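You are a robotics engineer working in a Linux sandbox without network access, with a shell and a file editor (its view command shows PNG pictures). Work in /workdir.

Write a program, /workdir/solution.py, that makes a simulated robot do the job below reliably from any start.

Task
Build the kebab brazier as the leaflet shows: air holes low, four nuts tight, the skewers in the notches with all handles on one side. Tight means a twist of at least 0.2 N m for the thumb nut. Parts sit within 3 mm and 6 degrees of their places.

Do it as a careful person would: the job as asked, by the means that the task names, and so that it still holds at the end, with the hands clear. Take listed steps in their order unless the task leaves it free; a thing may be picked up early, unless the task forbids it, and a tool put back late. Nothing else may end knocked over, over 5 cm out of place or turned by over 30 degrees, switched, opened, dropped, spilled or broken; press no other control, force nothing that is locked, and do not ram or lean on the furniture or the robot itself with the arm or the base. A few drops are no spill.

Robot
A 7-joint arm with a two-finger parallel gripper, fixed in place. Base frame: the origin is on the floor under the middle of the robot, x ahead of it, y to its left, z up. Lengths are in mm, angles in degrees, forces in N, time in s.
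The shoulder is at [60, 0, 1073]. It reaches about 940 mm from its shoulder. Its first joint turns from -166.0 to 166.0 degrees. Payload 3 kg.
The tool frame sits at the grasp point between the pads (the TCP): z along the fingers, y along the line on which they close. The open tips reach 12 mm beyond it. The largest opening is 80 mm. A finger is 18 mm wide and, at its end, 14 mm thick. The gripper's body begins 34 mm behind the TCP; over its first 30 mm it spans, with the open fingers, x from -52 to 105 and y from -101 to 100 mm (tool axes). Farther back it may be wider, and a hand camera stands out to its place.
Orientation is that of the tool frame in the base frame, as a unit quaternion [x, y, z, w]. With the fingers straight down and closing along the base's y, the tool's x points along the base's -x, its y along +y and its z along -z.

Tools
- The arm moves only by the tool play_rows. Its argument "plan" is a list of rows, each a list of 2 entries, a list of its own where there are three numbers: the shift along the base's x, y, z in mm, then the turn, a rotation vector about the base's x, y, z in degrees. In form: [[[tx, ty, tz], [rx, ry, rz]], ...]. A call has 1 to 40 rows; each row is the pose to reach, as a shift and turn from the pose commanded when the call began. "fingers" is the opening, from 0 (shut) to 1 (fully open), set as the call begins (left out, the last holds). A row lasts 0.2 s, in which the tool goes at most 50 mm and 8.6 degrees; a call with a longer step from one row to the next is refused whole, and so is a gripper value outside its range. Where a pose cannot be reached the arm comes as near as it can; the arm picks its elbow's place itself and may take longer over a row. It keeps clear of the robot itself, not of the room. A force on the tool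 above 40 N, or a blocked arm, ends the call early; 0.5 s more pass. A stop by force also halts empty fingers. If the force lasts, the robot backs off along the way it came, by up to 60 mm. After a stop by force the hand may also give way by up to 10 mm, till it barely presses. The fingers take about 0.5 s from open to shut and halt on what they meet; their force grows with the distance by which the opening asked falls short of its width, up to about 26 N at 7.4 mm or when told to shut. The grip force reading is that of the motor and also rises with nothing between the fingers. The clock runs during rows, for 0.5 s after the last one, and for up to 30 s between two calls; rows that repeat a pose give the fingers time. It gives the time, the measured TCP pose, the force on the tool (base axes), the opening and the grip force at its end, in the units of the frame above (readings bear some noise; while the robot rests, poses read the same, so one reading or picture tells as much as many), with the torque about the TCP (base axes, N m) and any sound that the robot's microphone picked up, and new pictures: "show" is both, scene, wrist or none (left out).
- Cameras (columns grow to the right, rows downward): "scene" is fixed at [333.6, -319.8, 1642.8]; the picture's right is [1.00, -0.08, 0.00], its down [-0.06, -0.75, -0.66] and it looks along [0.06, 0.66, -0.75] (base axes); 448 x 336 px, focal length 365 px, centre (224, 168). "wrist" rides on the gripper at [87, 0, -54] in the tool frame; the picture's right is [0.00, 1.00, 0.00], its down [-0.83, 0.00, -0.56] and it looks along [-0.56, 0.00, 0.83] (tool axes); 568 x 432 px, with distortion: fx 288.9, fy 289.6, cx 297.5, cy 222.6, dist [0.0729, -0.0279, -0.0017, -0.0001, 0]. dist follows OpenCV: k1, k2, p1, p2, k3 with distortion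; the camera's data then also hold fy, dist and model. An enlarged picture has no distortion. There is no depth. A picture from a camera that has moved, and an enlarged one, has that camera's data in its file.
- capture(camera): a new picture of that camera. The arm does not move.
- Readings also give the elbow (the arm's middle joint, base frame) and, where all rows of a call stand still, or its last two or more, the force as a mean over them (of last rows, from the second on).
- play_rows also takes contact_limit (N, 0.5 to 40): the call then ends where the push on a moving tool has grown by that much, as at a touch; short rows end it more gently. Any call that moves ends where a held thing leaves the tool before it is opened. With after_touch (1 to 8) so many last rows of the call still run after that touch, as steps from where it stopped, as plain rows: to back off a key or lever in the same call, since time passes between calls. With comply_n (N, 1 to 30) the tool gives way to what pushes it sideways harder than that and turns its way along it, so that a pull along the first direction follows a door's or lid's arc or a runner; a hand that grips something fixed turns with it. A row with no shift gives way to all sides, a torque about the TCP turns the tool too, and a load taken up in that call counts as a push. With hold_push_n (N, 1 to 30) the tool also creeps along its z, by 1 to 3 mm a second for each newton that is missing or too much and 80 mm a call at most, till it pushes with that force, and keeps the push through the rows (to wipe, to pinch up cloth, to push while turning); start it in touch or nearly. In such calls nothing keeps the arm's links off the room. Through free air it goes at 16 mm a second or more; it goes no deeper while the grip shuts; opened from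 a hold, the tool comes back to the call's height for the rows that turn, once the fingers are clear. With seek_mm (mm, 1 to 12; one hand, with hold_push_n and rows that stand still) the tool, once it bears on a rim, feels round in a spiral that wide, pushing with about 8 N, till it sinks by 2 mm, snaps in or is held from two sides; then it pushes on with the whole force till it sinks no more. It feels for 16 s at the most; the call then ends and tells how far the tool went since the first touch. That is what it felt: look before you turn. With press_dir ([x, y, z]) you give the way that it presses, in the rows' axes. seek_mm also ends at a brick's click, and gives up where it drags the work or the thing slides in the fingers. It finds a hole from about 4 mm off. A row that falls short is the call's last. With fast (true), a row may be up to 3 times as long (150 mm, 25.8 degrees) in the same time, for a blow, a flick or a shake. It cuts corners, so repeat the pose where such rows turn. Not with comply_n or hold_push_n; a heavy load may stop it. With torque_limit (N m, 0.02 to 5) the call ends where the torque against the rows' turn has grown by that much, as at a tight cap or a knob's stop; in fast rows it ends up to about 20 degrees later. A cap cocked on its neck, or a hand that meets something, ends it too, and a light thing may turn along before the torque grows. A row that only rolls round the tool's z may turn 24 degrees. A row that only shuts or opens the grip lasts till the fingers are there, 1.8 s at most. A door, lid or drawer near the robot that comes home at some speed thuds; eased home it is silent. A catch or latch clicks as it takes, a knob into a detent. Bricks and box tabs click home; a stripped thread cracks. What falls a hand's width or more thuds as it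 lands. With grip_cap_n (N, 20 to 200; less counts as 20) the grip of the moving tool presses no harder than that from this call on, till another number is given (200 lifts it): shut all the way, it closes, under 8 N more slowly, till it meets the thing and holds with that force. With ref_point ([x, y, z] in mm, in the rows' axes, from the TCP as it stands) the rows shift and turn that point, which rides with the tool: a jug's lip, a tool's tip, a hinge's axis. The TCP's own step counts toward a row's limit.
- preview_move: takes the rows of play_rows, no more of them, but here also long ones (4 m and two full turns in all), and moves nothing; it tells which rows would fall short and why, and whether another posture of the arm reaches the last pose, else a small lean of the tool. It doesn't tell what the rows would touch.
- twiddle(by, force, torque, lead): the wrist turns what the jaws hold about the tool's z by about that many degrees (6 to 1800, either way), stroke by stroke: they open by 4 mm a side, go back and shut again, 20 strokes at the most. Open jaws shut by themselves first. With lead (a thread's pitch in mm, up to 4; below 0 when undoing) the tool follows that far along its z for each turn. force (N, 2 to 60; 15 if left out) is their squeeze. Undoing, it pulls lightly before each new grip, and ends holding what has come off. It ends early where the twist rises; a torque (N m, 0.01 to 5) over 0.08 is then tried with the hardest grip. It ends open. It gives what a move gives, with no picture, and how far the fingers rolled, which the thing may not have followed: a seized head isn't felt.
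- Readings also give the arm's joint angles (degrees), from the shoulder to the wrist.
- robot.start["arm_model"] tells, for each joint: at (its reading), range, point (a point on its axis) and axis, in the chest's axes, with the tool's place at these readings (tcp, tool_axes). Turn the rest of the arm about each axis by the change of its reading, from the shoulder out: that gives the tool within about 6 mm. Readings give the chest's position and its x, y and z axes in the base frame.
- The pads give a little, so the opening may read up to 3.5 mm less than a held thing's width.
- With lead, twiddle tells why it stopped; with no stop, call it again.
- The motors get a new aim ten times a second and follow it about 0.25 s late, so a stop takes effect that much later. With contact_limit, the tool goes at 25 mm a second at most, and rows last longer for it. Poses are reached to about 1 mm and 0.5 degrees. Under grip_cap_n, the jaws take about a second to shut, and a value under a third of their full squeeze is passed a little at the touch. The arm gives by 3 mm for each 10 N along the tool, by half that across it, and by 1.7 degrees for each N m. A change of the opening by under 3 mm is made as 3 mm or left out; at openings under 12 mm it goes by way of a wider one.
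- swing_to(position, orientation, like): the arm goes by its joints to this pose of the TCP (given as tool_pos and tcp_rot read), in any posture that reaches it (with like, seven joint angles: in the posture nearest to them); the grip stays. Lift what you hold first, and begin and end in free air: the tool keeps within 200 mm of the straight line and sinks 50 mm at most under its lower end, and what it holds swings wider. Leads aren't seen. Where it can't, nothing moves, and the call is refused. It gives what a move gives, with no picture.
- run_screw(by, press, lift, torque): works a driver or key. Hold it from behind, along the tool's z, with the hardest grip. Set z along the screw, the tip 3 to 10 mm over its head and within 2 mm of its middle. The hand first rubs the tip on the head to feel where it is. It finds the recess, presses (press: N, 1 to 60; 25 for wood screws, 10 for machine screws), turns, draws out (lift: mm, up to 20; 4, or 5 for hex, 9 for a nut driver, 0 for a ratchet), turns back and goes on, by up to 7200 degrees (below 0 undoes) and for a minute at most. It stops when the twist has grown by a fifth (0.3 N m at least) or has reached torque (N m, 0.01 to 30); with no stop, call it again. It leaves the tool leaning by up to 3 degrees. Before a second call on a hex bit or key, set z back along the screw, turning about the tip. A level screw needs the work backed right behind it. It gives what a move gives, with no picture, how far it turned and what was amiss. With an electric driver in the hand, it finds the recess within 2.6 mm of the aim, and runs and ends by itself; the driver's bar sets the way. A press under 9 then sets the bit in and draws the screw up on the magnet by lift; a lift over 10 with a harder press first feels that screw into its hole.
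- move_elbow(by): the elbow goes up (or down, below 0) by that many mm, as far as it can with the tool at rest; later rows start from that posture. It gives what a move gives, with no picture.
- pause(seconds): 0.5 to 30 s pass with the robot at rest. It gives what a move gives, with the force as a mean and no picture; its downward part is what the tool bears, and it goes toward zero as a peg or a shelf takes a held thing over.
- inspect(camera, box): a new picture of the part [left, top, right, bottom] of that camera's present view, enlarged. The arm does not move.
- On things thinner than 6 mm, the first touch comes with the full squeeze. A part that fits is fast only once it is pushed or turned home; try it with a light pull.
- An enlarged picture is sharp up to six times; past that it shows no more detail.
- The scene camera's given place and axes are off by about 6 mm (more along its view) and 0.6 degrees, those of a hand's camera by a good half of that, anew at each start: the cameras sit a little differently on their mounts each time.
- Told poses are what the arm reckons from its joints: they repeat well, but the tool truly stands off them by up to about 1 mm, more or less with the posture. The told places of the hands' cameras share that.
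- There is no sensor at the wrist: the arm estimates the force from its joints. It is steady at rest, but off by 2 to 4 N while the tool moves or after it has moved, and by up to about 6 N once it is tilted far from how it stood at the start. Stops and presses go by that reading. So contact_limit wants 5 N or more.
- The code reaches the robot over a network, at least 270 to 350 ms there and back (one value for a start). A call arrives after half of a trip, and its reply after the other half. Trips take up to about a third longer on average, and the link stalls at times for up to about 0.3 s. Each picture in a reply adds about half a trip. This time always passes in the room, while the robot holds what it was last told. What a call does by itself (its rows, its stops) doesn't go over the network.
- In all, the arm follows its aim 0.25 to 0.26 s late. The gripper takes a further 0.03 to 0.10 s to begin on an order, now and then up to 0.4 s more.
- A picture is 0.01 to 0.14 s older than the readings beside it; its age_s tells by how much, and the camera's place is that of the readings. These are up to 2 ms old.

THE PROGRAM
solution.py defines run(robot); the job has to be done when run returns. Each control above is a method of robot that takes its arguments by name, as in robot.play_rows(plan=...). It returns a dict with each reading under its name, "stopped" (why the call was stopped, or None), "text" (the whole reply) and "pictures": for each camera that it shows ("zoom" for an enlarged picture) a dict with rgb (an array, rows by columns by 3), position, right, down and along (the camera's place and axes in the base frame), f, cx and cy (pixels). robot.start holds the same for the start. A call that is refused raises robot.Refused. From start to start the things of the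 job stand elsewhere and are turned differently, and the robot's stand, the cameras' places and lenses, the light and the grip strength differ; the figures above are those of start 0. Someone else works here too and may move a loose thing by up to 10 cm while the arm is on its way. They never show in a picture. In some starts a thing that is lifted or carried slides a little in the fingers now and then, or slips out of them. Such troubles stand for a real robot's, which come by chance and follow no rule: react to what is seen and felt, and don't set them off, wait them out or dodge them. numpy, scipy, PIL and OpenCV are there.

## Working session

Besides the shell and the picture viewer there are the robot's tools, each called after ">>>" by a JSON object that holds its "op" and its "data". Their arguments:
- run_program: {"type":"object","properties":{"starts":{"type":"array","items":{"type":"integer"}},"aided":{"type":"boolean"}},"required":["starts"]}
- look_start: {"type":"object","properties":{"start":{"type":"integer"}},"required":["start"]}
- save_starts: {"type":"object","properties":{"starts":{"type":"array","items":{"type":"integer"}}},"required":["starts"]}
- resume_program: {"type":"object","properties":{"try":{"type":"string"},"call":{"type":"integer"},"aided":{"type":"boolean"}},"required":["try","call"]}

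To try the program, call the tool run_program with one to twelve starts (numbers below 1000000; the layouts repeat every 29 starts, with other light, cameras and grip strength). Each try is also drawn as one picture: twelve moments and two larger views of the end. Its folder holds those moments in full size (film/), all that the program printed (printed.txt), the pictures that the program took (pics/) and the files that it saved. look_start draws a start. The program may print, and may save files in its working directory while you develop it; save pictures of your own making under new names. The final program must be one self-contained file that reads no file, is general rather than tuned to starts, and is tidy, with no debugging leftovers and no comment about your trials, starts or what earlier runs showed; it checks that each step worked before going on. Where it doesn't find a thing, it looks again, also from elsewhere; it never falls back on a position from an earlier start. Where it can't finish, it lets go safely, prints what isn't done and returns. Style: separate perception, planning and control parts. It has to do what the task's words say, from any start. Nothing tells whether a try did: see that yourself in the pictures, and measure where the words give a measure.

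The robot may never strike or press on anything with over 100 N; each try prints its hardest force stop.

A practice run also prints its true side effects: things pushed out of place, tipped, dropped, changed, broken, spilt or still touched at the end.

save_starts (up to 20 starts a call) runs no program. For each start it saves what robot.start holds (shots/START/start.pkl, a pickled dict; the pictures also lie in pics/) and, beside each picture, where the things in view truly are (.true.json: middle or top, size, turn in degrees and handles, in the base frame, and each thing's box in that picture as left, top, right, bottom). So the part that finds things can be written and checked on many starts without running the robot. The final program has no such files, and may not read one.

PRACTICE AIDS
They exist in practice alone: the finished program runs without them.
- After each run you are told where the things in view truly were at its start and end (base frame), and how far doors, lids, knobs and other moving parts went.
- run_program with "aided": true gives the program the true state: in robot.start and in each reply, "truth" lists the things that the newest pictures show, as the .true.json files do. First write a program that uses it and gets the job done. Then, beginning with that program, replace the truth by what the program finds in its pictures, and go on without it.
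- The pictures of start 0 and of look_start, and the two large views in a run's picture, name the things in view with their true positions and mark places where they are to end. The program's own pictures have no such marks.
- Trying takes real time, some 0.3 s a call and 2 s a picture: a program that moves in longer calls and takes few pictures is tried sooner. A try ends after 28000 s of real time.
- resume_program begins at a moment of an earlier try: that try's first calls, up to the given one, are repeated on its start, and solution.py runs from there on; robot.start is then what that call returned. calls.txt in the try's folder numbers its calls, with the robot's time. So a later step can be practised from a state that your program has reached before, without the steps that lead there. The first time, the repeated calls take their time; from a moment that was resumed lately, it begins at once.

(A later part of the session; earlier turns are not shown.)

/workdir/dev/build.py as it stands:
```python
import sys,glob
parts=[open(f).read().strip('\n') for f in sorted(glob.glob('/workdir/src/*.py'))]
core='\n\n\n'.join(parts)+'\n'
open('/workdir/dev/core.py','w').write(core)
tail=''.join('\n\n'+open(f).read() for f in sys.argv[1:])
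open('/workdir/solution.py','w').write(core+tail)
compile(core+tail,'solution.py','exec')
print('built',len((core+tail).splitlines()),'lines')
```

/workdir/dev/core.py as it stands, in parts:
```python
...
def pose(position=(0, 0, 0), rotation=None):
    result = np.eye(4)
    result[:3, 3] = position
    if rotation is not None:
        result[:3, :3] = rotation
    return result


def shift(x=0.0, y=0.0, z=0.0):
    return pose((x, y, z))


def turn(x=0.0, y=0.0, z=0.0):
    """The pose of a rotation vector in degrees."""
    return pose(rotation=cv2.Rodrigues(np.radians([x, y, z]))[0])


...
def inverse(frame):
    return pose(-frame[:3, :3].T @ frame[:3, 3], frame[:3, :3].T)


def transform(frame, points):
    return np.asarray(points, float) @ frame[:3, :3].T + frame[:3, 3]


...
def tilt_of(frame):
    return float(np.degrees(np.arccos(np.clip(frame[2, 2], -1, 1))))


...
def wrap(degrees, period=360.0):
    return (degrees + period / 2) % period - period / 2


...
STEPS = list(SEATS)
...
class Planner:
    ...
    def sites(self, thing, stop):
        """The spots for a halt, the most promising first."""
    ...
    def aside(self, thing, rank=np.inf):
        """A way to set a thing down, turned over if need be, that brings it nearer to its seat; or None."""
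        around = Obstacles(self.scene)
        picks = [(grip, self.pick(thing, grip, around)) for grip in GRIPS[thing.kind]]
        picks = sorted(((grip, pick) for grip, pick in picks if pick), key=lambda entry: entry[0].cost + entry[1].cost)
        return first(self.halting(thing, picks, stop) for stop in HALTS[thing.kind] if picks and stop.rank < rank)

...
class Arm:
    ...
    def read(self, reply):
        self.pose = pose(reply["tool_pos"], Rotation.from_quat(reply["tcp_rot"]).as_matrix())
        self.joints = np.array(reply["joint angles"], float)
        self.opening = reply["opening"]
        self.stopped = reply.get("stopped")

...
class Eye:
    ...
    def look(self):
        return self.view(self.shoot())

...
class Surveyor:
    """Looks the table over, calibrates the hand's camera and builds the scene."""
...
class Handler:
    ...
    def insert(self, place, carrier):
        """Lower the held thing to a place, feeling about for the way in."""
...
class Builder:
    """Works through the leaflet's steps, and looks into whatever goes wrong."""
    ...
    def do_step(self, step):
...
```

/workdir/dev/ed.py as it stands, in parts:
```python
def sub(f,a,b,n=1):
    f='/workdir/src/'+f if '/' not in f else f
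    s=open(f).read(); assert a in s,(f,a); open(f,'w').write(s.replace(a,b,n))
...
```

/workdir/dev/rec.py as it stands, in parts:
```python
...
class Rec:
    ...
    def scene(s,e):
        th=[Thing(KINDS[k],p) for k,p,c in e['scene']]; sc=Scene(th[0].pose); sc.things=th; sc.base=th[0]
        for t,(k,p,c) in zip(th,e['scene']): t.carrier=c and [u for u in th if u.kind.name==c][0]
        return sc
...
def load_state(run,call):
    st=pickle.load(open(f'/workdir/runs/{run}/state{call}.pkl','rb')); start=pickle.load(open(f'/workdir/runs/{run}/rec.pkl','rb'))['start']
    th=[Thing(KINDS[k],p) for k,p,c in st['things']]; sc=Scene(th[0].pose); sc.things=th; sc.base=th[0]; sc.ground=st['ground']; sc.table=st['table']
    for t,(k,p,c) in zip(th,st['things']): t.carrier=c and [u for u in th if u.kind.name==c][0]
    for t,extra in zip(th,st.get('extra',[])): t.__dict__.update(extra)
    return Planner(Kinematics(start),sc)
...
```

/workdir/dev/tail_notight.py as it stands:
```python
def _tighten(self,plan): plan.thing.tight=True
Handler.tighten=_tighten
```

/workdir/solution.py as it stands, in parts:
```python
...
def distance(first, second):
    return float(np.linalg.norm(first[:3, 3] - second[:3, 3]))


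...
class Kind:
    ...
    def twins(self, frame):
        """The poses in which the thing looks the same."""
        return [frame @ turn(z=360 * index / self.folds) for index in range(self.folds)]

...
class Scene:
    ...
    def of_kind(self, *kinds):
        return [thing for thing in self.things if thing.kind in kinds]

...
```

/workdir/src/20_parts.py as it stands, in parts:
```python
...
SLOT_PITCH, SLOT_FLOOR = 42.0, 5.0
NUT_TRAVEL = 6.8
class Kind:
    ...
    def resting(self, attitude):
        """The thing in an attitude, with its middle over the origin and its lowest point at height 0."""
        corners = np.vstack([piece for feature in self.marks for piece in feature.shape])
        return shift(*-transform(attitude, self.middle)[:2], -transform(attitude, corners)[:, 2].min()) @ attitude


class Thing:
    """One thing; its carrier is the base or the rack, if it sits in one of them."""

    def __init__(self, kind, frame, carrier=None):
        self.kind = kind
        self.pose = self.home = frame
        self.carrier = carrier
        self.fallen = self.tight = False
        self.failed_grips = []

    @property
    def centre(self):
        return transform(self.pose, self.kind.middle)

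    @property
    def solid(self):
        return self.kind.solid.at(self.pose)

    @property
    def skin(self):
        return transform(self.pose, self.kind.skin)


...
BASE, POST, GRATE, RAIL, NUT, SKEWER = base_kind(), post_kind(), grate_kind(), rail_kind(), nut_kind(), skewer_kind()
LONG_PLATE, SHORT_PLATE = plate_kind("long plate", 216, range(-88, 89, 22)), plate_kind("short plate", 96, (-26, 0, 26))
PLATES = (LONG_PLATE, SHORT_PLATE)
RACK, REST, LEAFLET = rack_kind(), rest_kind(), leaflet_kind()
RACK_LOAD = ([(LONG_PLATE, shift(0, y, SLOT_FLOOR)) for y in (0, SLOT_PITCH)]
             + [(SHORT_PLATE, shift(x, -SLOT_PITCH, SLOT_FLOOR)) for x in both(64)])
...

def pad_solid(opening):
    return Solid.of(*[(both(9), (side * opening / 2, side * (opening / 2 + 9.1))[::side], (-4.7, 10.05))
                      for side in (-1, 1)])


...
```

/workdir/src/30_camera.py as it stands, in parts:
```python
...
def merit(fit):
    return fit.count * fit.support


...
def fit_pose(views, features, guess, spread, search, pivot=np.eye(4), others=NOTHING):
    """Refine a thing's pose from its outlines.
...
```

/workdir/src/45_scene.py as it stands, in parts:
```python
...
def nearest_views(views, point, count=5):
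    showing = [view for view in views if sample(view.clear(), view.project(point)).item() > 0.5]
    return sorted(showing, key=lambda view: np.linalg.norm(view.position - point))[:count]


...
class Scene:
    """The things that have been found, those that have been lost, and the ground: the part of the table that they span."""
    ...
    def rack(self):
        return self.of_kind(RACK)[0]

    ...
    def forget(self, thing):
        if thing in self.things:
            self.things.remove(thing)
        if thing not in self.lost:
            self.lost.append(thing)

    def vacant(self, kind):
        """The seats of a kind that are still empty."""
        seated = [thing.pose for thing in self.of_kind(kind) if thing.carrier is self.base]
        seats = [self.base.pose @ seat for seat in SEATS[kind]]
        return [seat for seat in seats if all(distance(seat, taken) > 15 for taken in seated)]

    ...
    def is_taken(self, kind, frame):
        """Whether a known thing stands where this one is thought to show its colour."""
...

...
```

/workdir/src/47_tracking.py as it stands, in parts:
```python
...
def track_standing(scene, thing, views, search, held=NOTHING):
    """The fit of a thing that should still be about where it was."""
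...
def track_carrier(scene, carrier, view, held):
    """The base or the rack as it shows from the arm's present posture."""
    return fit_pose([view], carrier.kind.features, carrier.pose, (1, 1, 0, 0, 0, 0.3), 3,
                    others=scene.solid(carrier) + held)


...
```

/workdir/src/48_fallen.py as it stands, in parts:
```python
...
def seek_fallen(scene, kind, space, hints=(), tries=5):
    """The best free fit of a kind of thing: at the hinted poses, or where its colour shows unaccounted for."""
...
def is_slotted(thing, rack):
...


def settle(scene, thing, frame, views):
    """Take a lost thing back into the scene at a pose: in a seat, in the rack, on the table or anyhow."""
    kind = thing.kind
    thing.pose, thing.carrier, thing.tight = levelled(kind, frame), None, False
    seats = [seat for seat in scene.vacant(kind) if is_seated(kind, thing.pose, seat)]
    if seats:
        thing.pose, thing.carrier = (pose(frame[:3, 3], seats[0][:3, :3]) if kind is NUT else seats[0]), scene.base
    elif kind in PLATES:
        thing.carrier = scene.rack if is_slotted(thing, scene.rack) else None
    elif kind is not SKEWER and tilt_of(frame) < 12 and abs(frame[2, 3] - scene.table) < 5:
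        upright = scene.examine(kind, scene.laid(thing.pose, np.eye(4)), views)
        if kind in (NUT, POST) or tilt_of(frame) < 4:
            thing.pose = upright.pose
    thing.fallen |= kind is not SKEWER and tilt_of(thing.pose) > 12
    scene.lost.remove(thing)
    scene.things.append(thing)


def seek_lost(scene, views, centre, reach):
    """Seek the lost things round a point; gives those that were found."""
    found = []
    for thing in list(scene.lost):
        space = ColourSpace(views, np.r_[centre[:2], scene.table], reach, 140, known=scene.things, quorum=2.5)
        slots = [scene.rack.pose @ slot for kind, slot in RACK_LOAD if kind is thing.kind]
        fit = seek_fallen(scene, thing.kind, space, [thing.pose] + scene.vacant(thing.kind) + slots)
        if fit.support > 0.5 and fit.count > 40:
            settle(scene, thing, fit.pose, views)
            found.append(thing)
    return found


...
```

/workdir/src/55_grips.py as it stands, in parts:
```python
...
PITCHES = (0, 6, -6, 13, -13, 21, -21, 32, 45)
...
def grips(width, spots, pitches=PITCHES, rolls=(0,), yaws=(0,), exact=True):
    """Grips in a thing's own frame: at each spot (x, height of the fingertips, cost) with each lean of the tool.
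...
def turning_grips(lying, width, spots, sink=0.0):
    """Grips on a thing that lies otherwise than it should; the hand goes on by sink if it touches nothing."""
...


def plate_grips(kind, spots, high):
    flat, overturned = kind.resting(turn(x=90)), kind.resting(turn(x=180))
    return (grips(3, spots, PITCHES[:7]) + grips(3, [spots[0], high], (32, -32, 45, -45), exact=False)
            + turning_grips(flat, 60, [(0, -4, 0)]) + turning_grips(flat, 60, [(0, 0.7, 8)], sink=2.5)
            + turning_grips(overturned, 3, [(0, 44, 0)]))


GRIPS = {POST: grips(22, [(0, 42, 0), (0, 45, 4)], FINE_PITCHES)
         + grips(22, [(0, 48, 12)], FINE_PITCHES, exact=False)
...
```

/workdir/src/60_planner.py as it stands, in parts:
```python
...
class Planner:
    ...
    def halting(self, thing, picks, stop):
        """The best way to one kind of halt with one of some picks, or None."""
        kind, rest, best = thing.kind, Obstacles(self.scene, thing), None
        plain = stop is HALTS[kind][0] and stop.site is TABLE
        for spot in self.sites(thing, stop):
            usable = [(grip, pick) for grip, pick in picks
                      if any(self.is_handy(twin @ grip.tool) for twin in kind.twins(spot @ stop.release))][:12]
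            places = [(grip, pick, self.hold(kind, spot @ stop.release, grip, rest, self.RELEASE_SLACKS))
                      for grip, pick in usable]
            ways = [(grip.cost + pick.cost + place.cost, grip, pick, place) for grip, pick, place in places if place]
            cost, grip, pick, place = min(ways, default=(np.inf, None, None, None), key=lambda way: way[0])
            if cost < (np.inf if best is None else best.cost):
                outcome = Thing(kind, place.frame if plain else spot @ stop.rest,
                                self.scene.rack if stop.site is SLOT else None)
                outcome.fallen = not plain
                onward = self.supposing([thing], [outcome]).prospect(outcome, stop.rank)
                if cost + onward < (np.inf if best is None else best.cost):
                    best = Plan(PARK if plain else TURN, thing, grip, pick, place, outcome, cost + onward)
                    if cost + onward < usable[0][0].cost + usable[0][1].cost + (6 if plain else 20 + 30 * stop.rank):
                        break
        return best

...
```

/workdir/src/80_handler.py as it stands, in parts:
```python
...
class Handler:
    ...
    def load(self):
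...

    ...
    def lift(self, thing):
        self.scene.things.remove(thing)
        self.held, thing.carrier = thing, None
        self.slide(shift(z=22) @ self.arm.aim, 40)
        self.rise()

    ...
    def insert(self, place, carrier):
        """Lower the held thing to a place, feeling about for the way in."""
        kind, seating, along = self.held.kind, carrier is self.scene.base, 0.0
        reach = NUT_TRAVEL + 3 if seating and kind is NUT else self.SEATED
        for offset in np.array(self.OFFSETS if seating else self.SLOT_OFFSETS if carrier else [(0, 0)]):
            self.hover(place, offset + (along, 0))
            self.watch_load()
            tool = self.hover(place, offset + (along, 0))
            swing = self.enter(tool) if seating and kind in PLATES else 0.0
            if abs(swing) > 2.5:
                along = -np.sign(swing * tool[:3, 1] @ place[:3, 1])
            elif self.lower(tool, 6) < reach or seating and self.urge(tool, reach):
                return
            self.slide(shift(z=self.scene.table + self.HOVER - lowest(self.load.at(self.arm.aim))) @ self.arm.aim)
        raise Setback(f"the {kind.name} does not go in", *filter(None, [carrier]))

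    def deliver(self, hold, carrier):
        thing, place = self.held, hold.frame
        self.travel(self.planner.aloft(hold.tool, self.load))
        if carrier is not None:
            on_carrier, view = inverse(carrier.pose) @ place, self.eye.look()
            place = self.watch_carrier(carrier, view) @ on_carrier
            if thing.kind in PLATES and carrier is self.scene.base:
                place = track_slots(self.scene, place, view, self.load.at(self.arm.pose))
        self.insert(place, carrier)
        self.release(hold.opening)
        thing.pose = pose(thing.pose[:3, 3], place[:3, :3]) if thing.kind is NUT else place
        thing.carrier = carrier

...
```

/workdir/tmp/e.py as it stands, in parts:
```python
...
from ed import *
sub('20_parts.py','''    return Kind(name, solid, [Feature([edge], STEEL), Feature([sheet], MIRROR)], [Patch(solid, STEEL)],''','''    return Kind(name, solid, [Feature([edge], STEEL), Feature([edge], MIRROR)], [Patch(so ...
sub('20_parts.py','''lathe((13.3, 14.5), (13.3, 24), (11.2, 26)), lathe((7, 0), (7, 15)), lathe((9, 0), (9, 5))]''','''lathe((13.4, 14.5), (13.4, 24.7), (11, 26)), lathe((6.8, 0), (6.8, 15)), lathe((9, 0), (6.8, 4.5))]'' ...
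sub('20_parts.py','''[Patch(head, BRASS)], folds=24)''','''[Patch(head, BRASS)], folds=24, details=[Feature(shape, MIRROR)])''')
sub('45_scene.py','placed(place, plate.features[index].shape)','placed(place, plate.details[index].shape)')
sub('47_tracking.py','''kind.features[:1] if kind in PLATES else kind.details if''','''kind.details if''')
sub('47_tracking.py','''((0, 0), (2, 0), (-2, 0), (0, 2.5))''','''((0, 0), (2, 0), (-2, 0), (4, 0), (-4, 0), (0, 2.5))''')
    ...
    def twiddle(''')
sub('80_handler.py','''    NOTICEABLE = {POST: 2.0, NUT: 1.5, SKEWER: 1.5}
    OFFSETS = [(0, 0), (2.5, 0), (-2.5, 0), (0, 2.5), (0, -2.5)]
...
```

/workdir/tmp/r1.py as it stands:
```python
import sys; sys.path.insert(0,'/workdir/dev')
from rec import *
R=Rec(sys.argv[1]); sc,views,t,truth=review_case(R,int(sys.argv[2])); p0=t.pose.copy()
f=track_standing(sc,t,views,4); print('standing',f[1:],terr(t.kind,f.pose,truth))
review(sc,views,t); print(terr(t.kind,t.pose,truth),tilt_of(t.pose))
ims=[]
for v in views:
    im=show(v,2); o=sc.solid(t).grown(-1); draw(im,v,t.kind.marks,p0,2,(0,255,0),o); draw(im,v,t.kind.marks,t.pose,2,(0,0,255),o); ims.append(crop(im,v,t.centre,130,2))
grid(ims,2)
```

View /workdir/tmp/a.png

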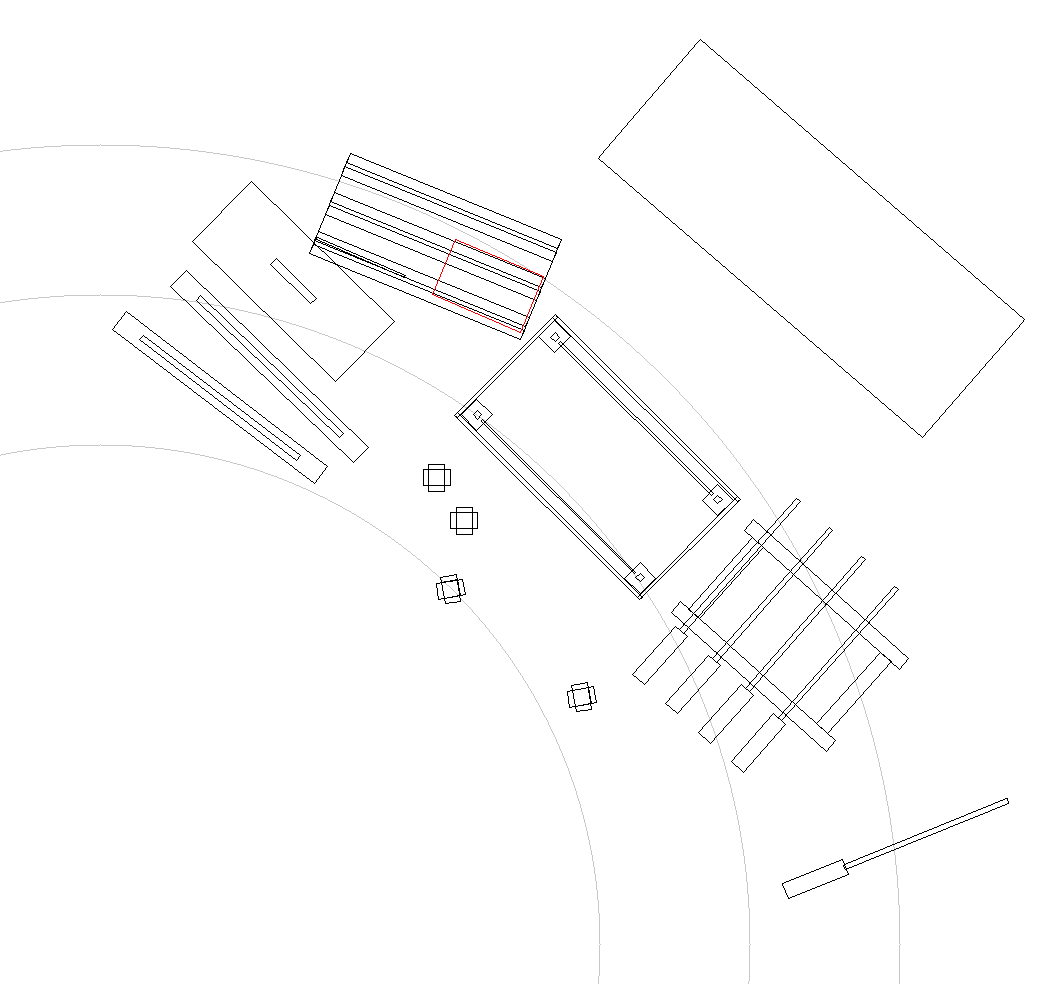

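```bash
cd /workdir && cat > tmp/q2.py <<'EOF'
import sys; sys.path.insert(0,'/workdir/dev')
from rec import *
import core,collections
pl=load_state(sys.argv[1],int(sys.argv[2])); sc=pl.scene
t=[x for x in sc.things if x.fallen][0]
depth=[0]; why=collections.Counter()
oh=Planner.halting
def halting(self,thing,picks,stop):
    depth[0]+=1; r=oh(self,thing,picks,stop); depth[0]-=1
    print('  '*depth[0],'halt',stop.rank,stop.site,'tilt %.0f'%tilt_of(thing.pose),'picks',len(picks),'sites',len(list(self.sites(thing,stop))),'->',r and round(r.cost))
    return r
Planner.halting=halting
import sys
def tr(frame,event,arg):
    if frame.f_code.co_name=='try_hold':
        def loc(fr,ev,a):
            if ev=='return': why[depth[0],fr.f_lineno,a is not None]+=1
            return loc
        return loc
sys.settrace(tr); t0=time.time(); p=pl.aside(t); sys.settrace(None); print(p and p.action,time.time()-t0)
L=open('/workdir/dev/core.py').read().split('\n')
for (d,l,ok),n in sorted(why.items()): print(d,n,ok,L[l-2].strip()[:80])
EOF
python3 tmp/q2.py 029_start15 201 | uniq -c | head -60
```

```text
      1  halt 0 slot of the rack tilt 92 picks 10 sites 18 -> None
      1  halt 1 slot of the rack tilt 92 picks 10 sites 24 -> None
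      1    halt 0 slot of the rack tilt 90 picks 10 sites 18 -> None
      1    halt 1 slot of the rack tilt 90 picks 10 sites 24 -> None
      1    halt 0 slot of the rack tilt 90 picks 10 sites 18 -> None
      1    halt 1 slot of the rack tilt 90 picks 10 sites 24 -> None
      1    halt 0 slot of the rack tilt 90 picks 8 sites 18 -> None
      1    halt 1 slot of the rack tilt 90 picks 8 sites 24 -> None
      1    halt 0 slot of the rack tilt 90 picks 8 sites 18 -> None
      1    halt 1 slot of the rack tilt 90 picks 8 sites 24 -> None
      1    halt 0 slot of the rack tilt 90 picks 3 sites 18 -> None
      1    halt 1 slot of the rack tilt 90 picks 3 sites 24 -> None
      1    halt 0 slot of the rack tilt 90 picks 8 sites 18 -> None
      1    halt 1 slot of the rack tilt 90 picks 8 sites 24 -> None
      1    halt 0 slot of the rack tilt 90 picks 3 sites 18 -> None
      1    halt 1 slot of the rack tilt 90 picks 3 sites 24 -> None
      1    halt 0 slot of the rack tilt 90 picks 3 sites 18 -> None
      1    halt 1 slot of the rack tilt 90 picks 3 sites 24 -> None
      1  halt 2 table tilt 92 picks 10 sites 14 -> None
      1 None 1.5604274272918701
      1 0 128 False if not self.is_handy(tool):
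      1 0 16 False if body < 3:
      1 0 8 False if gaps[slack] < 0.5 - grip.sink:
      1 0 10 True + 6 * ramp(lean_of(tool), 47, 90) + roll_of(tool) / 10)
      1 1 1352 False if not self.is_handy(tool):
      1 1 222 False if body < 3:
      1 1 56 False if gaps[slack] < 0.5 - grip.sink:
      1 1 4 False if None in strains:
      1 1 86 True + 6 * ramp(lean_of(tool), 47, 90) + roll_of(tool) / 10)
      1 2 240 False if not self.is_handy(tool):
      1 2 240 False if body < 3:
```

```bash
cd /workdir && cp -r src tmp/src_ctx7_start && python3 - <<'EOF'
import sys; sys.path.insert(0,'dev')
from ed import *
sub('55_grips.py','''def plate_grips(kind, spots, high):
    flat, overturned = kind.resting(turn(x=90)), kind.resting(turn(x=180))
    return (grips(3, spots, PITCHES[:7]) + grips(3, [spots[0], high], (32, -32, 45, -45), exact=False)
            + turning_grips(flat, 60, [(0, -4, 0)]) + turning_grips(flat, 60, [(0, 0.7, 8)], sink=2.5)
            + turning_grips(overturned, 3, [(0, 44, 0)]))
''','''def plate_grips(kind, spots, high):
    """By the faces at the top edge, or by the two long edges where the plate lies flat."""
    flat, overturned, along = kind.resting(turn(x=90)), kind.resting(turn(x=180)), (0, 25, -25)
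    return (grips(3, spots, PITCHES[:7]) + grips(3, [spots[0], high], (32, -32, 45, -45), exact=False)
            + turning_grips(flat, 60, [(x, -4, abs(x) / 4) for x in along])
            + turning_grips(flat, 60, [(x, 0.7, 8 + abs(x) / 4) for x in along], sink=2.5)
            + turning_grips(overturned, 3, [(0, 44, 0)]))
''')
sub('48_fallen.py','''        slots = [scene.rack.pose @ slot for kind, slot in RACK_LOAD if kind is thing.kind]
        fit = seek_fallen(scene, thing.kind, space, [thing.pose] + scene.vacant(thing.kind) + slots)
        if fit.support > 0.5 and fit.count > 40:
''','''        usual = ([thing.stand] + scene.vacant(thing.kind)
                 + [scene.rack.pose @ slot for kind, slot in RACK_LOAD if kind is thing.kind])
        fit = seek_fallen(scene, thing.kind, space, [thing.pose] + usual)
        plain = max((track_standing(scene, Thing(thing.kind, place), nearest_views(views, place[:3, 3]), 4)
                     for place in usual if not scene.is_taken(thing.kind, place)), key=merit, default=fit)
        if plain.count > 40 and plain.support > max(0.6, fit.support - 0.1):
            fit = plain
        if fit.support > 0.5 and fit.count > 40:
''')
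sub('48_fallen.py','''        thing.carrier = scene.rack if is_slotted(thing, scene.rack) else None
''','''        thing.carrier = scene.rack if is_slotted(thing, scene.rack) else None
        if thing.carrier and tilt_of(frame) < 12:
            thing.pose = shift(z=scene.table + SLOT_FLOOR - frame[2, 3]) @ frame
''')
sub('30_camera.py','return fit.count * fit.support\n','return fit.count * fit.support ** 2\n')
sub('20_parts.py','''    """One thing; its carrier is the base or the rack, if it sits in one of them."""
''','''    """One thing. Its carrier is the base or the rack, if it sits in one; its stand is where it last rested."""
''')
sub('20_parts.py','self.pose = self.home = frame','self.pose = self.home = self.stand = frame')
sub('45_scene.py','''        if thing in self.things:
            self.things.remove(thing)
''','''        if thing in self.things:
            self.things.remove(thing)
            thing.stand = thing.pose
''')
sub('80_handler.py','self.held, thing.carrier = thing, None\n','self.held, thing.carrier, thing.stand = thing, None, thing.pose\n')
sub('80_handler.py','''        reach = NUT_TRAVEL + 3 if seating and kind is NUT else self.SEATED
''','''        reach = self.SEATED + (5.5 if kind in PLATES or seating and kind is NUT else 0)
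''')
sub('80_handler.py','''            on_carrier, view = inverse(carrier.pose) @ place, self.eye.look()
''','''            on_carrier, view = inverse(carrier.pose) @ place, self.eye.look()
            if carrier is self.scene.rack:
                on_carrier = in_slot(thing.kind, on_carrier)
''')
sub('47_tracking.py','''    return fit_pose([view], carrier.kind.features, carrier.pose, (1, 1, 0, 0, 0, 0.3), 3,
                    others=scene.solid(carrier) + held)
''','''    search = 3 if carrier is scene.base else 7
    return fit_pose([view], carrier.kind.features, carrier.pose, np.array([1, 1, 0, 0, 0, 0.3]) * search / 3, search,
                    others=scene.solid(carrier) + held)
''')
sub('20_parts.py','''def pad_solid(''','''def in_slot(kind, frame):
    """A plate's pose in the rack's frame, set squarely into the nearest slot."""
    x, y, _ = transform(frame, kind.middle)
    return shift(x, y - wrap(y, SLOT_PITCH), SLOT_FLOOR) @ kind.resting(pose(rotation=np.round(frame[:3, :3])))


def pad_solid(''')
EOF
cat > dev/tail_resume.py <<'EOF'
import glob,os
def restore(robot,run_dir,call):
    st=pickle.load(open(f'/workdir/runs/{run_dir}/state{call}.pkl','rb')); start=pickle.load(open(f'/workdir/runs/{run_dir}/rec.pkl','rb'))['start']
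    robot.start=dict(start,**robot.start); robot.n=call
    robot.start['arm_model']=start['arm_model']; robot.start['pictures']=start['pictures']
    KINDS={k.name:k for k in (BASE,POST,GRATE,RAIL,NUT,SKEWER,LONG_PLATE,SHORT_PLATE,RACK,REST,LEAFLET)}
    def survey(self):
        rows=st['things']+st.get('lost',[]); th=[Thing(KINDS[k],p) for k,p,c in rows]; sc=Scene(th[0].pose); sc.things=th[:len(st['things'])]; sc.lost=th[len(st['things']):]; sc.base=th[0]; sc.ground=st['ground']; sc.table=st['table']
        for t,(k,p,c) in zip(th,rows): t.carrier=c and [u for u in th if u.kind.name==c][0]
        for t,extra in zip(th,st.get('extra',[])): t.__dict__.update(extra)
        self.eye.correction,self.eye.balance,self.eye.mount=st['corr'],st['bal'],st['mount']
        return sc
    Surveyor.survey=survey
    if 'suspect' in st:
        init=Builder.__init__
        def init2(self,robot):
            init(self,robot); k,p,f,j=st['suspect']; t=self.scene.things[j] if j is not None else Thing(KINDS[k],p); t.fallen=f; self.suspects.append(t)
        Builder.__init__=init2
logged_run=plain_run
def plain_run(robot):
    restore(robot,*RESUME); logged_run(robot)
EOF
grep -n "def is_taken" -A8 src/45_scene.py | head -3; python3 dev/build.py dev/tail_log.py dev/tail_notight.py; cat tmp/p1.py | head -40; python3 tmp/q2.py 029_start15 201 | uniq -c | head -40; grep -n "^ *201\|^ *200" runs/029_start15/calls.txt
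```

```text
136:    def is_taken(self, kind, frame):
137-        """Whether a known thing stands where this one is thought to show its colour."""
138-        points = transform(frame, kind.patches[0].solid.skin(10.0))
built 2410 lines
import sys; sys.path.insert(0,'/workdir/dev')
from off import *
KINDS={k.name:k for k in list(STOCK)+[LONG_PLATE,SHORT_PLATE]}
def mkscene(s):
    c,b,B,T,st=pickle.load(open(f'/workdir/tmp/scene{s}.pkl','rb'))
    sc=Scene(B); rack=None
    for n,p in T[1:]:
        sc.things.append(Thing(KINDS[n],p,rack if 'plate' in n else None))
        if n=='rack': rack=sc.things[-1]
    feet=np.vstack([t.skin for t in sc.things]); sc.ground=cv2.convexHull(np.float32(feet[feet[:,2]<sc.table+12,:2]))[:,0]
    return sc,st
def gd(g): return '(x%d y%d r%d p%d)'%(g.tool[0,3],round(yaw_of(g.tool)),round(np.degrees(np.arcsin(g.tool[2,1]))),round(np.degrees(np.arcsin(g.tool[2,0]))))
def pitch(t): return round(np.degrees(np.arctan2(t[2,0],-t[2,2])))
def pd(p): return '%s %s w%d p%d r%d>p%d r%d t%d c%.0f'%(p.action,p.thing.kind.name,p.grip.width,pitch(p.pick.tool),roll_of(p.pick.tool),pitch(p.place.tool),roll_of(p.place.tool),tilt_of(p.place.frame),p.cost)
def after(pl,p):
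    if p.action is TOW: pl.scene.move(pl.scene.rack,p.place.frame@inverse(p.pick.frame)@pl.scene.rack.pose); return pl
    p.outcome.tight=True
    return pl.supposing([p.thing],[p.outcome])
def simulate(sc,k,steps=STEPS):
    pl=Planner(k,sc); out=[]; bad=[]
    for i,kind in enumerate(steps):
        o=[]
        for it in range(30):
            if not pl.is_open(kind): break
            p=pl.next_move(kind)
            if p is None:
                o.append('NONE %s'%[transform(inverse(sc.base.pose),t.pose[:3,3]).round().tolist()+[int(k.radius(t.centre))] for t in pl.scene.loose(kind)]); bad+=pl.scene.loose(kind)
                pl=pl.supposing(pl.scene.loose(kind),[Thing(kind,x,sc.base) for x in pl.free_seats(kind)]); break
            pl=after(pl,p)
            if p.action is not SEAT or p.cost>20: o.append(pd(p))
        if o: out.append(kind.name[:5]+': '+', '.join(o))
    return out,bad
if __name__=='__main__':
  for s in sys.argv[1:]:
    sc,st=mkscene(s); t0=time.time(); out,bad=simulate(sc,Kinematics(st))
    print(s,'%.0fs'%(time.time()-t0),' | '.join(out),flush=True)
      1  halt 0 slot of the rack tilt 92 picks 24 sites 18 -> None
      1  halt 1 slot of the rack tilt 92 picks 24 sites 24 -> None
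      1    halt 0 slot of the rack tilt 90 picks 30 sites 18 -> None
      1      halt 0 slot of the rack tilt 90 picks 4 sites 18 -> None
      1      halt 0 slot of the rack tilt 90 picks 4 sites 18 -> 27
      1      halt 0 slot of the rack tilt 90 picks 4 sites 18 -> 17
      1    halt 1 slot of the rack tilt 90 picks 30 sites 24 -> 68
      1    halt 0 slot of the rack tilt 90 picks 30 sites 18 -> None
      1      halt 0 slot of the rack tilt 90 picks 4 sites 18 -> None
      1      halt 0 slot of the rack tilt 90 picks 4 sites 18 -> 28
      1      halt 0 slot of the rack tilt 90 picks 2 sites 18 -> None
      1      halt 0 slot of the rack tilt 90 picks 6 sites 18 -> None
      1      halt 0 slot of the rack tilt 90 picks 4 sites 18 -> None
      1    halt 1 slot of the rack tilt 90 picks 30 sites 24 -> 79
      1    halt 0 slot of the rack tilt 90 picks 24 sites 18 -> None
      1    halt 1 slot of the rack tilt 90 picks 24 sites 24 -> None
      1    halt 0 slot of the rack tilt 90 picks 24 sites 18 -> None
      1    halt 1 slot of the rack tilt 90 picks 24 sites 24 -> None
      1    halt 0 slot of the rack tilt 90 picks 10 sites 18 -> None
      1    halt 1 slot of the rack tilt 90 picks 10 sites 24 -> None
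      1    halt 0 slot of the rack tilt 90 picks 19 sites 18 -> None
      1    halt 1 slot of the rack tilt 90 picks 19 sites 24 -> None
      1    halt 0 slot of the rack tilt 90 picks 18 sites 18 -> None
      1    halt 1 slot of the rack tilt 90 picks 18 sites 24 -> None
      1    halt 0 slot of the rack tilt 90 picks 8 sites 18 -> None
      1    halt 1 slot of the rack tilt 90 picks 8 sites 24 -> None
      1    halt 0 slot of the rack tilt 90 picks 8 sites 18 -> None
      1    halt 1 slot of the rack tilt 90 picks 8 sites 24 -> None
      1    halt 0 slot of the rack tilt 90 picks 11 sites 18 -> None
      1    halt 1 slot of the rack tilt 90 picks 11 sites 24 -> None
      1    halt 0 slot of the rack tilt 90 picks 11 sites 18 -> None
      1    halt 1 slot of the rack tilt 90 picks 11 sites 24 -> None
      1  halt 2 table tilt 92 picks 24 sites 14 -> 112
      1 turn 7.165050745010376
      1 0 234 False if not self.is_handy(tool):
      1 0 59 False if body < 3:
      1 0 21 False if gaps[slack] < 0.5 - grip.sink:
      1 0 24 True + 6 * ramp(lean_of(tool), 47, 90) + roll_of(tool) / 10)
      1 1 3313 False if not self.is_handy(tool):
      1 1 513 False if body < 3:
200:200 398.0 s capture
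201:201 408.6 s swing_to
```

```bash
cd /workdir && head -4 runs/029_start15/calls.txt; sed -n 197,204p runs/029_start15/calls.txt; grep -c . runs/029_start15/calls.txt; python3 - <<'EOF'
import sys; sys.path.insert(0,'dev')
from ed import *
sub('48_fallen.py','''        usual = ([thing.stand] + scene.vacant(thing.kind)
                 + [scene.rack.pose @ slot for kind, slot in RACK_LOAD if kind is thing.kind])
''','''        slots = [scene.rack.pose @ slot for kind, slot in RACK_LOAD if kind is thing.kind]
        usual = [place for place in [thing.stand] + scene.vacant(thing.kind) + slots
                 if all(distance(place, other.pose) > 10 for other in scene.of_kind(thing.kind))]
''')
sub('48_fallen.py','''                     for place in usual if not scene.is_taken(thing.kind, place)), key=merit, default=fit)''','''                     for place in usual), key=merit, default=fit)''')
sub('60_planner.py','kind.twins(spot @ stop.release))][:12]','kind.twins(spot @ stop.release))][:24]')
EOF
python3 dev/build.py dev/tail_log.py dev/tail_notight.py; python3 tmp/q2.py 029_start15 201 | grep -v '^   ' | head -4; python3 tmp/r1.py 029_start7 0; python3 tmp/r1.py 029_start3 1; cat runs/026*/solution.py | tail -8
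```

```text
1 2.5 s swing_to
2 3.9 s pause
3 4.3 s capture
4 6.9 s swing_to
197 393.0 s capture
198 396.2 s swing_to
199 397.6 s pause
200 398.0 s capture
201 408.6 s swing_to
202 410.0 s pause
203 410.3 s capture
204 412.4 s play_rows
524
built 2411 lines
 halt 0 slot of the rack tilt 92 picks 24 sites 18 -> None
 halt 1 slot of the rack tilt 92 picks 24 sites 24 -> None
 halt 2 table tilt 92 picks 24 sites 14 -> 112
turn 7.589900016784668
standing (749, 932) [0.27 0.44 0.31 0.39]
[0.25 0.47 0.31 0.39] 2.561320938754782e-06
standing (318, 1042) [ 1.16  0.33 22.76  0.31]
[0.3  0.94 0.38 0.41] 0.557276799335778
import pickle
def run(robot):
    np.set_printoptions(suppress=True,precision=1,linewidth=220)
    def show(r): print(np.array(r['tool_pos']),np.array(r['wrist_force']),np.array(r['torque'])*100,r['stopped'])
    show(robot.start)
    r=robot.capture(camera='wrist'); r=robot.inspect(camera='wrist',box=[230,0,380,114])
    r=robot.play_rows(plan=[[[0,0,0],[0,0,0]]]*3,hold_push_n=8,seek_mm=3,press_dir=[0,0,-1]); show(r); print(r['text'][:900])
    r=robot.inspect(camera='wrist',box=[230,0,380,114])
```

```bash
cd /workdir && cat > dev/res.sh <<'EOF'
#!/bin/bash
# usage: dev/res.sh RUN STATE [extra tails] -> builds a resuming solution and prints the call number
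cd /workdir; run=$1; st=$2; shift 2
echo "RESUME=('$run',$st)" > tmp/tail_where.py
python3 dev/build.py dev/tail_log.py "$@" dev/tail_resume.py tmp/tail_where.py
t=$(grep -m1 "\(PLAN\|SETBACK\) #$st " runs/$run/out.txt | awk '{print $1}')
awk -v t=$t -v s=$st '$2>t-0.6 && $2<t+0.6 && $1<=s' runs/$run/calls.txt
EOF
chmod +x dev/res.sh; cat > tmp/tail_upto.py <<'EOF'
def build(self):
    for step in STEPS[:UPTO]: self.do_step(step)
Builder.build=build
UPTO=3
EOF
dev/res.sh 029_start15 201 dev/tail_notight.py tmp/tail_upto.py
```

```text
built 2443 lines
199 397.6 s pause
200 398.0 s capture
```

>>> {"op": "resume_program", "data": {"try": "029_start15", "call": 200, "aided": true}}

```text
start 15: the program crashed; ended at 394 s after 0 calls; force stops 0; side effects: none; picture: runs/030_start15/film.png
truly, at the start (base frame, mm): corner post middle [666.0, 585.0, 771.0], turned 39.0 degrees; corner post middle [652.0, 539.0, 771.0], turned 25.0 degrees; corner post middle [504.0, 366.0, 771.0], turned 0.0 degrees; corner post middle [496.0, 281.0, 771.0], turned 128.0 degrees; long plate middle [409.0, 735.0, 775.0], turned -22.0 degrees; short plate middle [334.0, 720.0, 775.0], turned -22.0 degrees; notched rail middle [180.0, 546.0, 749.0], turned -37.0 degrees; long plate middle [425.0, 774.0, 775.0], turned -22.0 degrees; short plate middle [452.0, 672.0, 775.0], turned -22.0 degrees; notched rail middle [230.0, 577.0, 749.0], turned -44.0 degrees; coal grate middle [253.0, 663.0, 766.0], turned -44.0 degrees; short skewer middle [678.0, 354.0, 764.0], turned -42.0 degrees; short skewer middle [711.0, 325.0, 764.0], turned -42.0 degrees; short skewer middle [744.0, 295.0, 764.0], turned -42.0 degrees; short skewer middle [777.0, 266.0, 764.0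], turned -42.0 degrees; short skewer middle [856.0, 98.0, 746.0], turned -67.0 degrees
truly, at the end (base frame, mm): corner post middle [678.0, 445.0, 789.0], turned 135.0 degrees; corner post middle [437.0, 529.0, 789.0], turned -135.0 degrees; corner post middle [515.0, 607.0, 789.0], turned -45.0 degrees; corner post middle [600.0, 366.0, 789.0], turned 135.0 degrees; long plate middle [519.0, 448.0, 788.0], turned -45.0 degrees; short plate middle [319.0, 685.0, 775.0], turned -24.0 degrees; notched rail middle [180.0, 546.0, 749.0], turned -37.0 degrees; long plate middle [596.0, 526.0, 788.0], turned 135.0 degrees; short plate middle [391.0, 584.0, 744.0], turned 11.0 degrees; notched rail middle [230.0, 577.0, 749.0], turned -44.0 degrees; coal grate middle [242.0, 647.0, 766.0], turned -43.0 degrees; short skewer middle [678.0, 354.0, 764.0], turned -42.0 degrees; short skewer middle [711.0, 325.0, 764.0], turned -42.0 degrees; short skewer middle [744.0, 295.0, 764.0], turned -42.0 degrees; short skewer middle [777.0, 266.0, 764.0], turned -42.0 degrees; short skewer middle [856.0, 98.0, 746.0], turned -67.0 degrees
Traceback (most recent call last):
  File "solution.py", line 2402, in run
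    try: plain_run(Spy(robot))
         ~~~~~~~~~^^^^^^^^^^^^
  File "solution.py", line 2440, in plain_run
    restore(robot,*RESUME); logged_run(robot)
                            ~~~~~~~~~~^^^^^^^
  File "solution.py", line 2320, in run
    Builder(robot).build()
    ~~~~~~~~~~~~~~~~~~~~^^
  File "solution.py", line 2415, in build
    for step in STEPS[:UPTO]: self.do_step(step)
                              ~~~~~~~~~~~~^^^^^^
  File "solution.py", line 2302, in do_step
    self.advance(step)
    ~~~~~~~~~~~~^^^^^^
  File "solution.py", line 2292, in advance
    self.handler.carry_out(plan)
    ~~~~~~~~~~~~~~~~~~~~~~^^^^^^
  File "solution.py", line 2352, in g
    if before: before(*a,**k)
               ~~~~~~^^^^^^^^
  File "solution.py", line 2368, in on_plan
    pickle.dump(state(h.scene,h.eye),open('state%d.pkl'%G['n'],'wb'))
                                                        ~^^^^^
KeyError: 'n'
```

```bash
cd /workdir && sed -i "s/robot.n=call$/robot.n=G['n']=call/" dev/tail_resume.py && dev/res.sh 029_start15 188 dev/tail_notight.py tmp/tail_upto.py
```

```text
built 2443 lines
187 372.6 s play_rows
```

>>> {"op": "resume_program", "data": {"try": "029_start15", "call": 200, "aided": true}}

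```text
start 15: the program ran to its end; ended at 811 s after 177 calls; force stops 0; side effects: none; picture: runs/031_start15/film.png
truly, at the start (base frame, mm): corner post middle [666.0, 585.0, 771.0], turned 39.0 degrees; corner post middle [652.0, 539.0, 771.0], turned 25.0 degrees; corner post middle [504.0, 366.0, 771.0], turned 0.0 degrees; corner post middle [496.0, 281.0, 771.0], turned 128.0 degrees; long plate middle [409.0, 735.0, 775.0], turned -22.0 degrees; short plate middle [334.0, 720.0, 775.0], turned -22.0 degrees; notched rail middle [180.0, 546.0, 749.0], turned -37.0 degrees; long plate middle [425.0, 774.0, 775.0], turned -22.0 degrees; short plate middle [452.0, 672.0, 775.0], turned -22.0 degrees; notched rail middle [230.0, 577.0, 749.0], turned -44.0 degrees; coal grate middle [253.0, 663.0, 766.0], turned -44.0 degrees; short skewer middle [678.0, 354.0, 764.0], turned -42.0 degrees; short skewer middle [711.0, 325.0, 764.0], turned -42.0 degrees; short skewer middle [744.0, 295.0, 764.0], turned -42.0 degrees; short skewer middle [777.0, 266.0, 764.0], turned -42.0 degrees; short skewer middle [856.0, 98.0, 746.0], turned -67.0 degrees
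truly, at the end (base frame, mm): corner post middle [678.0, 445.0, 789.0], turned 135.0 degrees; corner post middle [437.0, 529.0, 789.0], turned -135.0 degrees; corner post middle [515.0, 607.0, 789.0], turned -45.0 degrees; corner post middle [600.0, 366.0, 789.0], turned 135.0 degrees; long plate middle [519.0, 448.0, 788.0], turned -45.0 degrees; short plate middle [639.0, 406.0, 788.0], turned -135.0 degrees; notched rail middle [180.0, 546.0, 749.0], turned -37.0 degrees; long plate middle [596.0, 526.0, 788.0], turned 135.0 degrees; short plate middle [398.0, 606.0, 744.0], turned -22.0 degrees; notched rail middle [230.0, 577.0, 749.0], turned -44.0 degrees; coal grate middle [241.0, 648.0, 766.0], turned -43.0 degrees; short skewer middle [678.0, 354.0, 764.0], turned -42.0 degrees; short skewer middle [711.0, 325.0, 764.0], turned -42.0 degrees; short skewer middle [744.0, 295.0, 764.0], turned -42.0 degrees; short skewer middle [777.0, 266.0, 764.0], turned -42.0 degrees; short skewer middle [856.0, 98.0, 746.0], turned -67.0 degrees
Not done: no short plate can be taken
```

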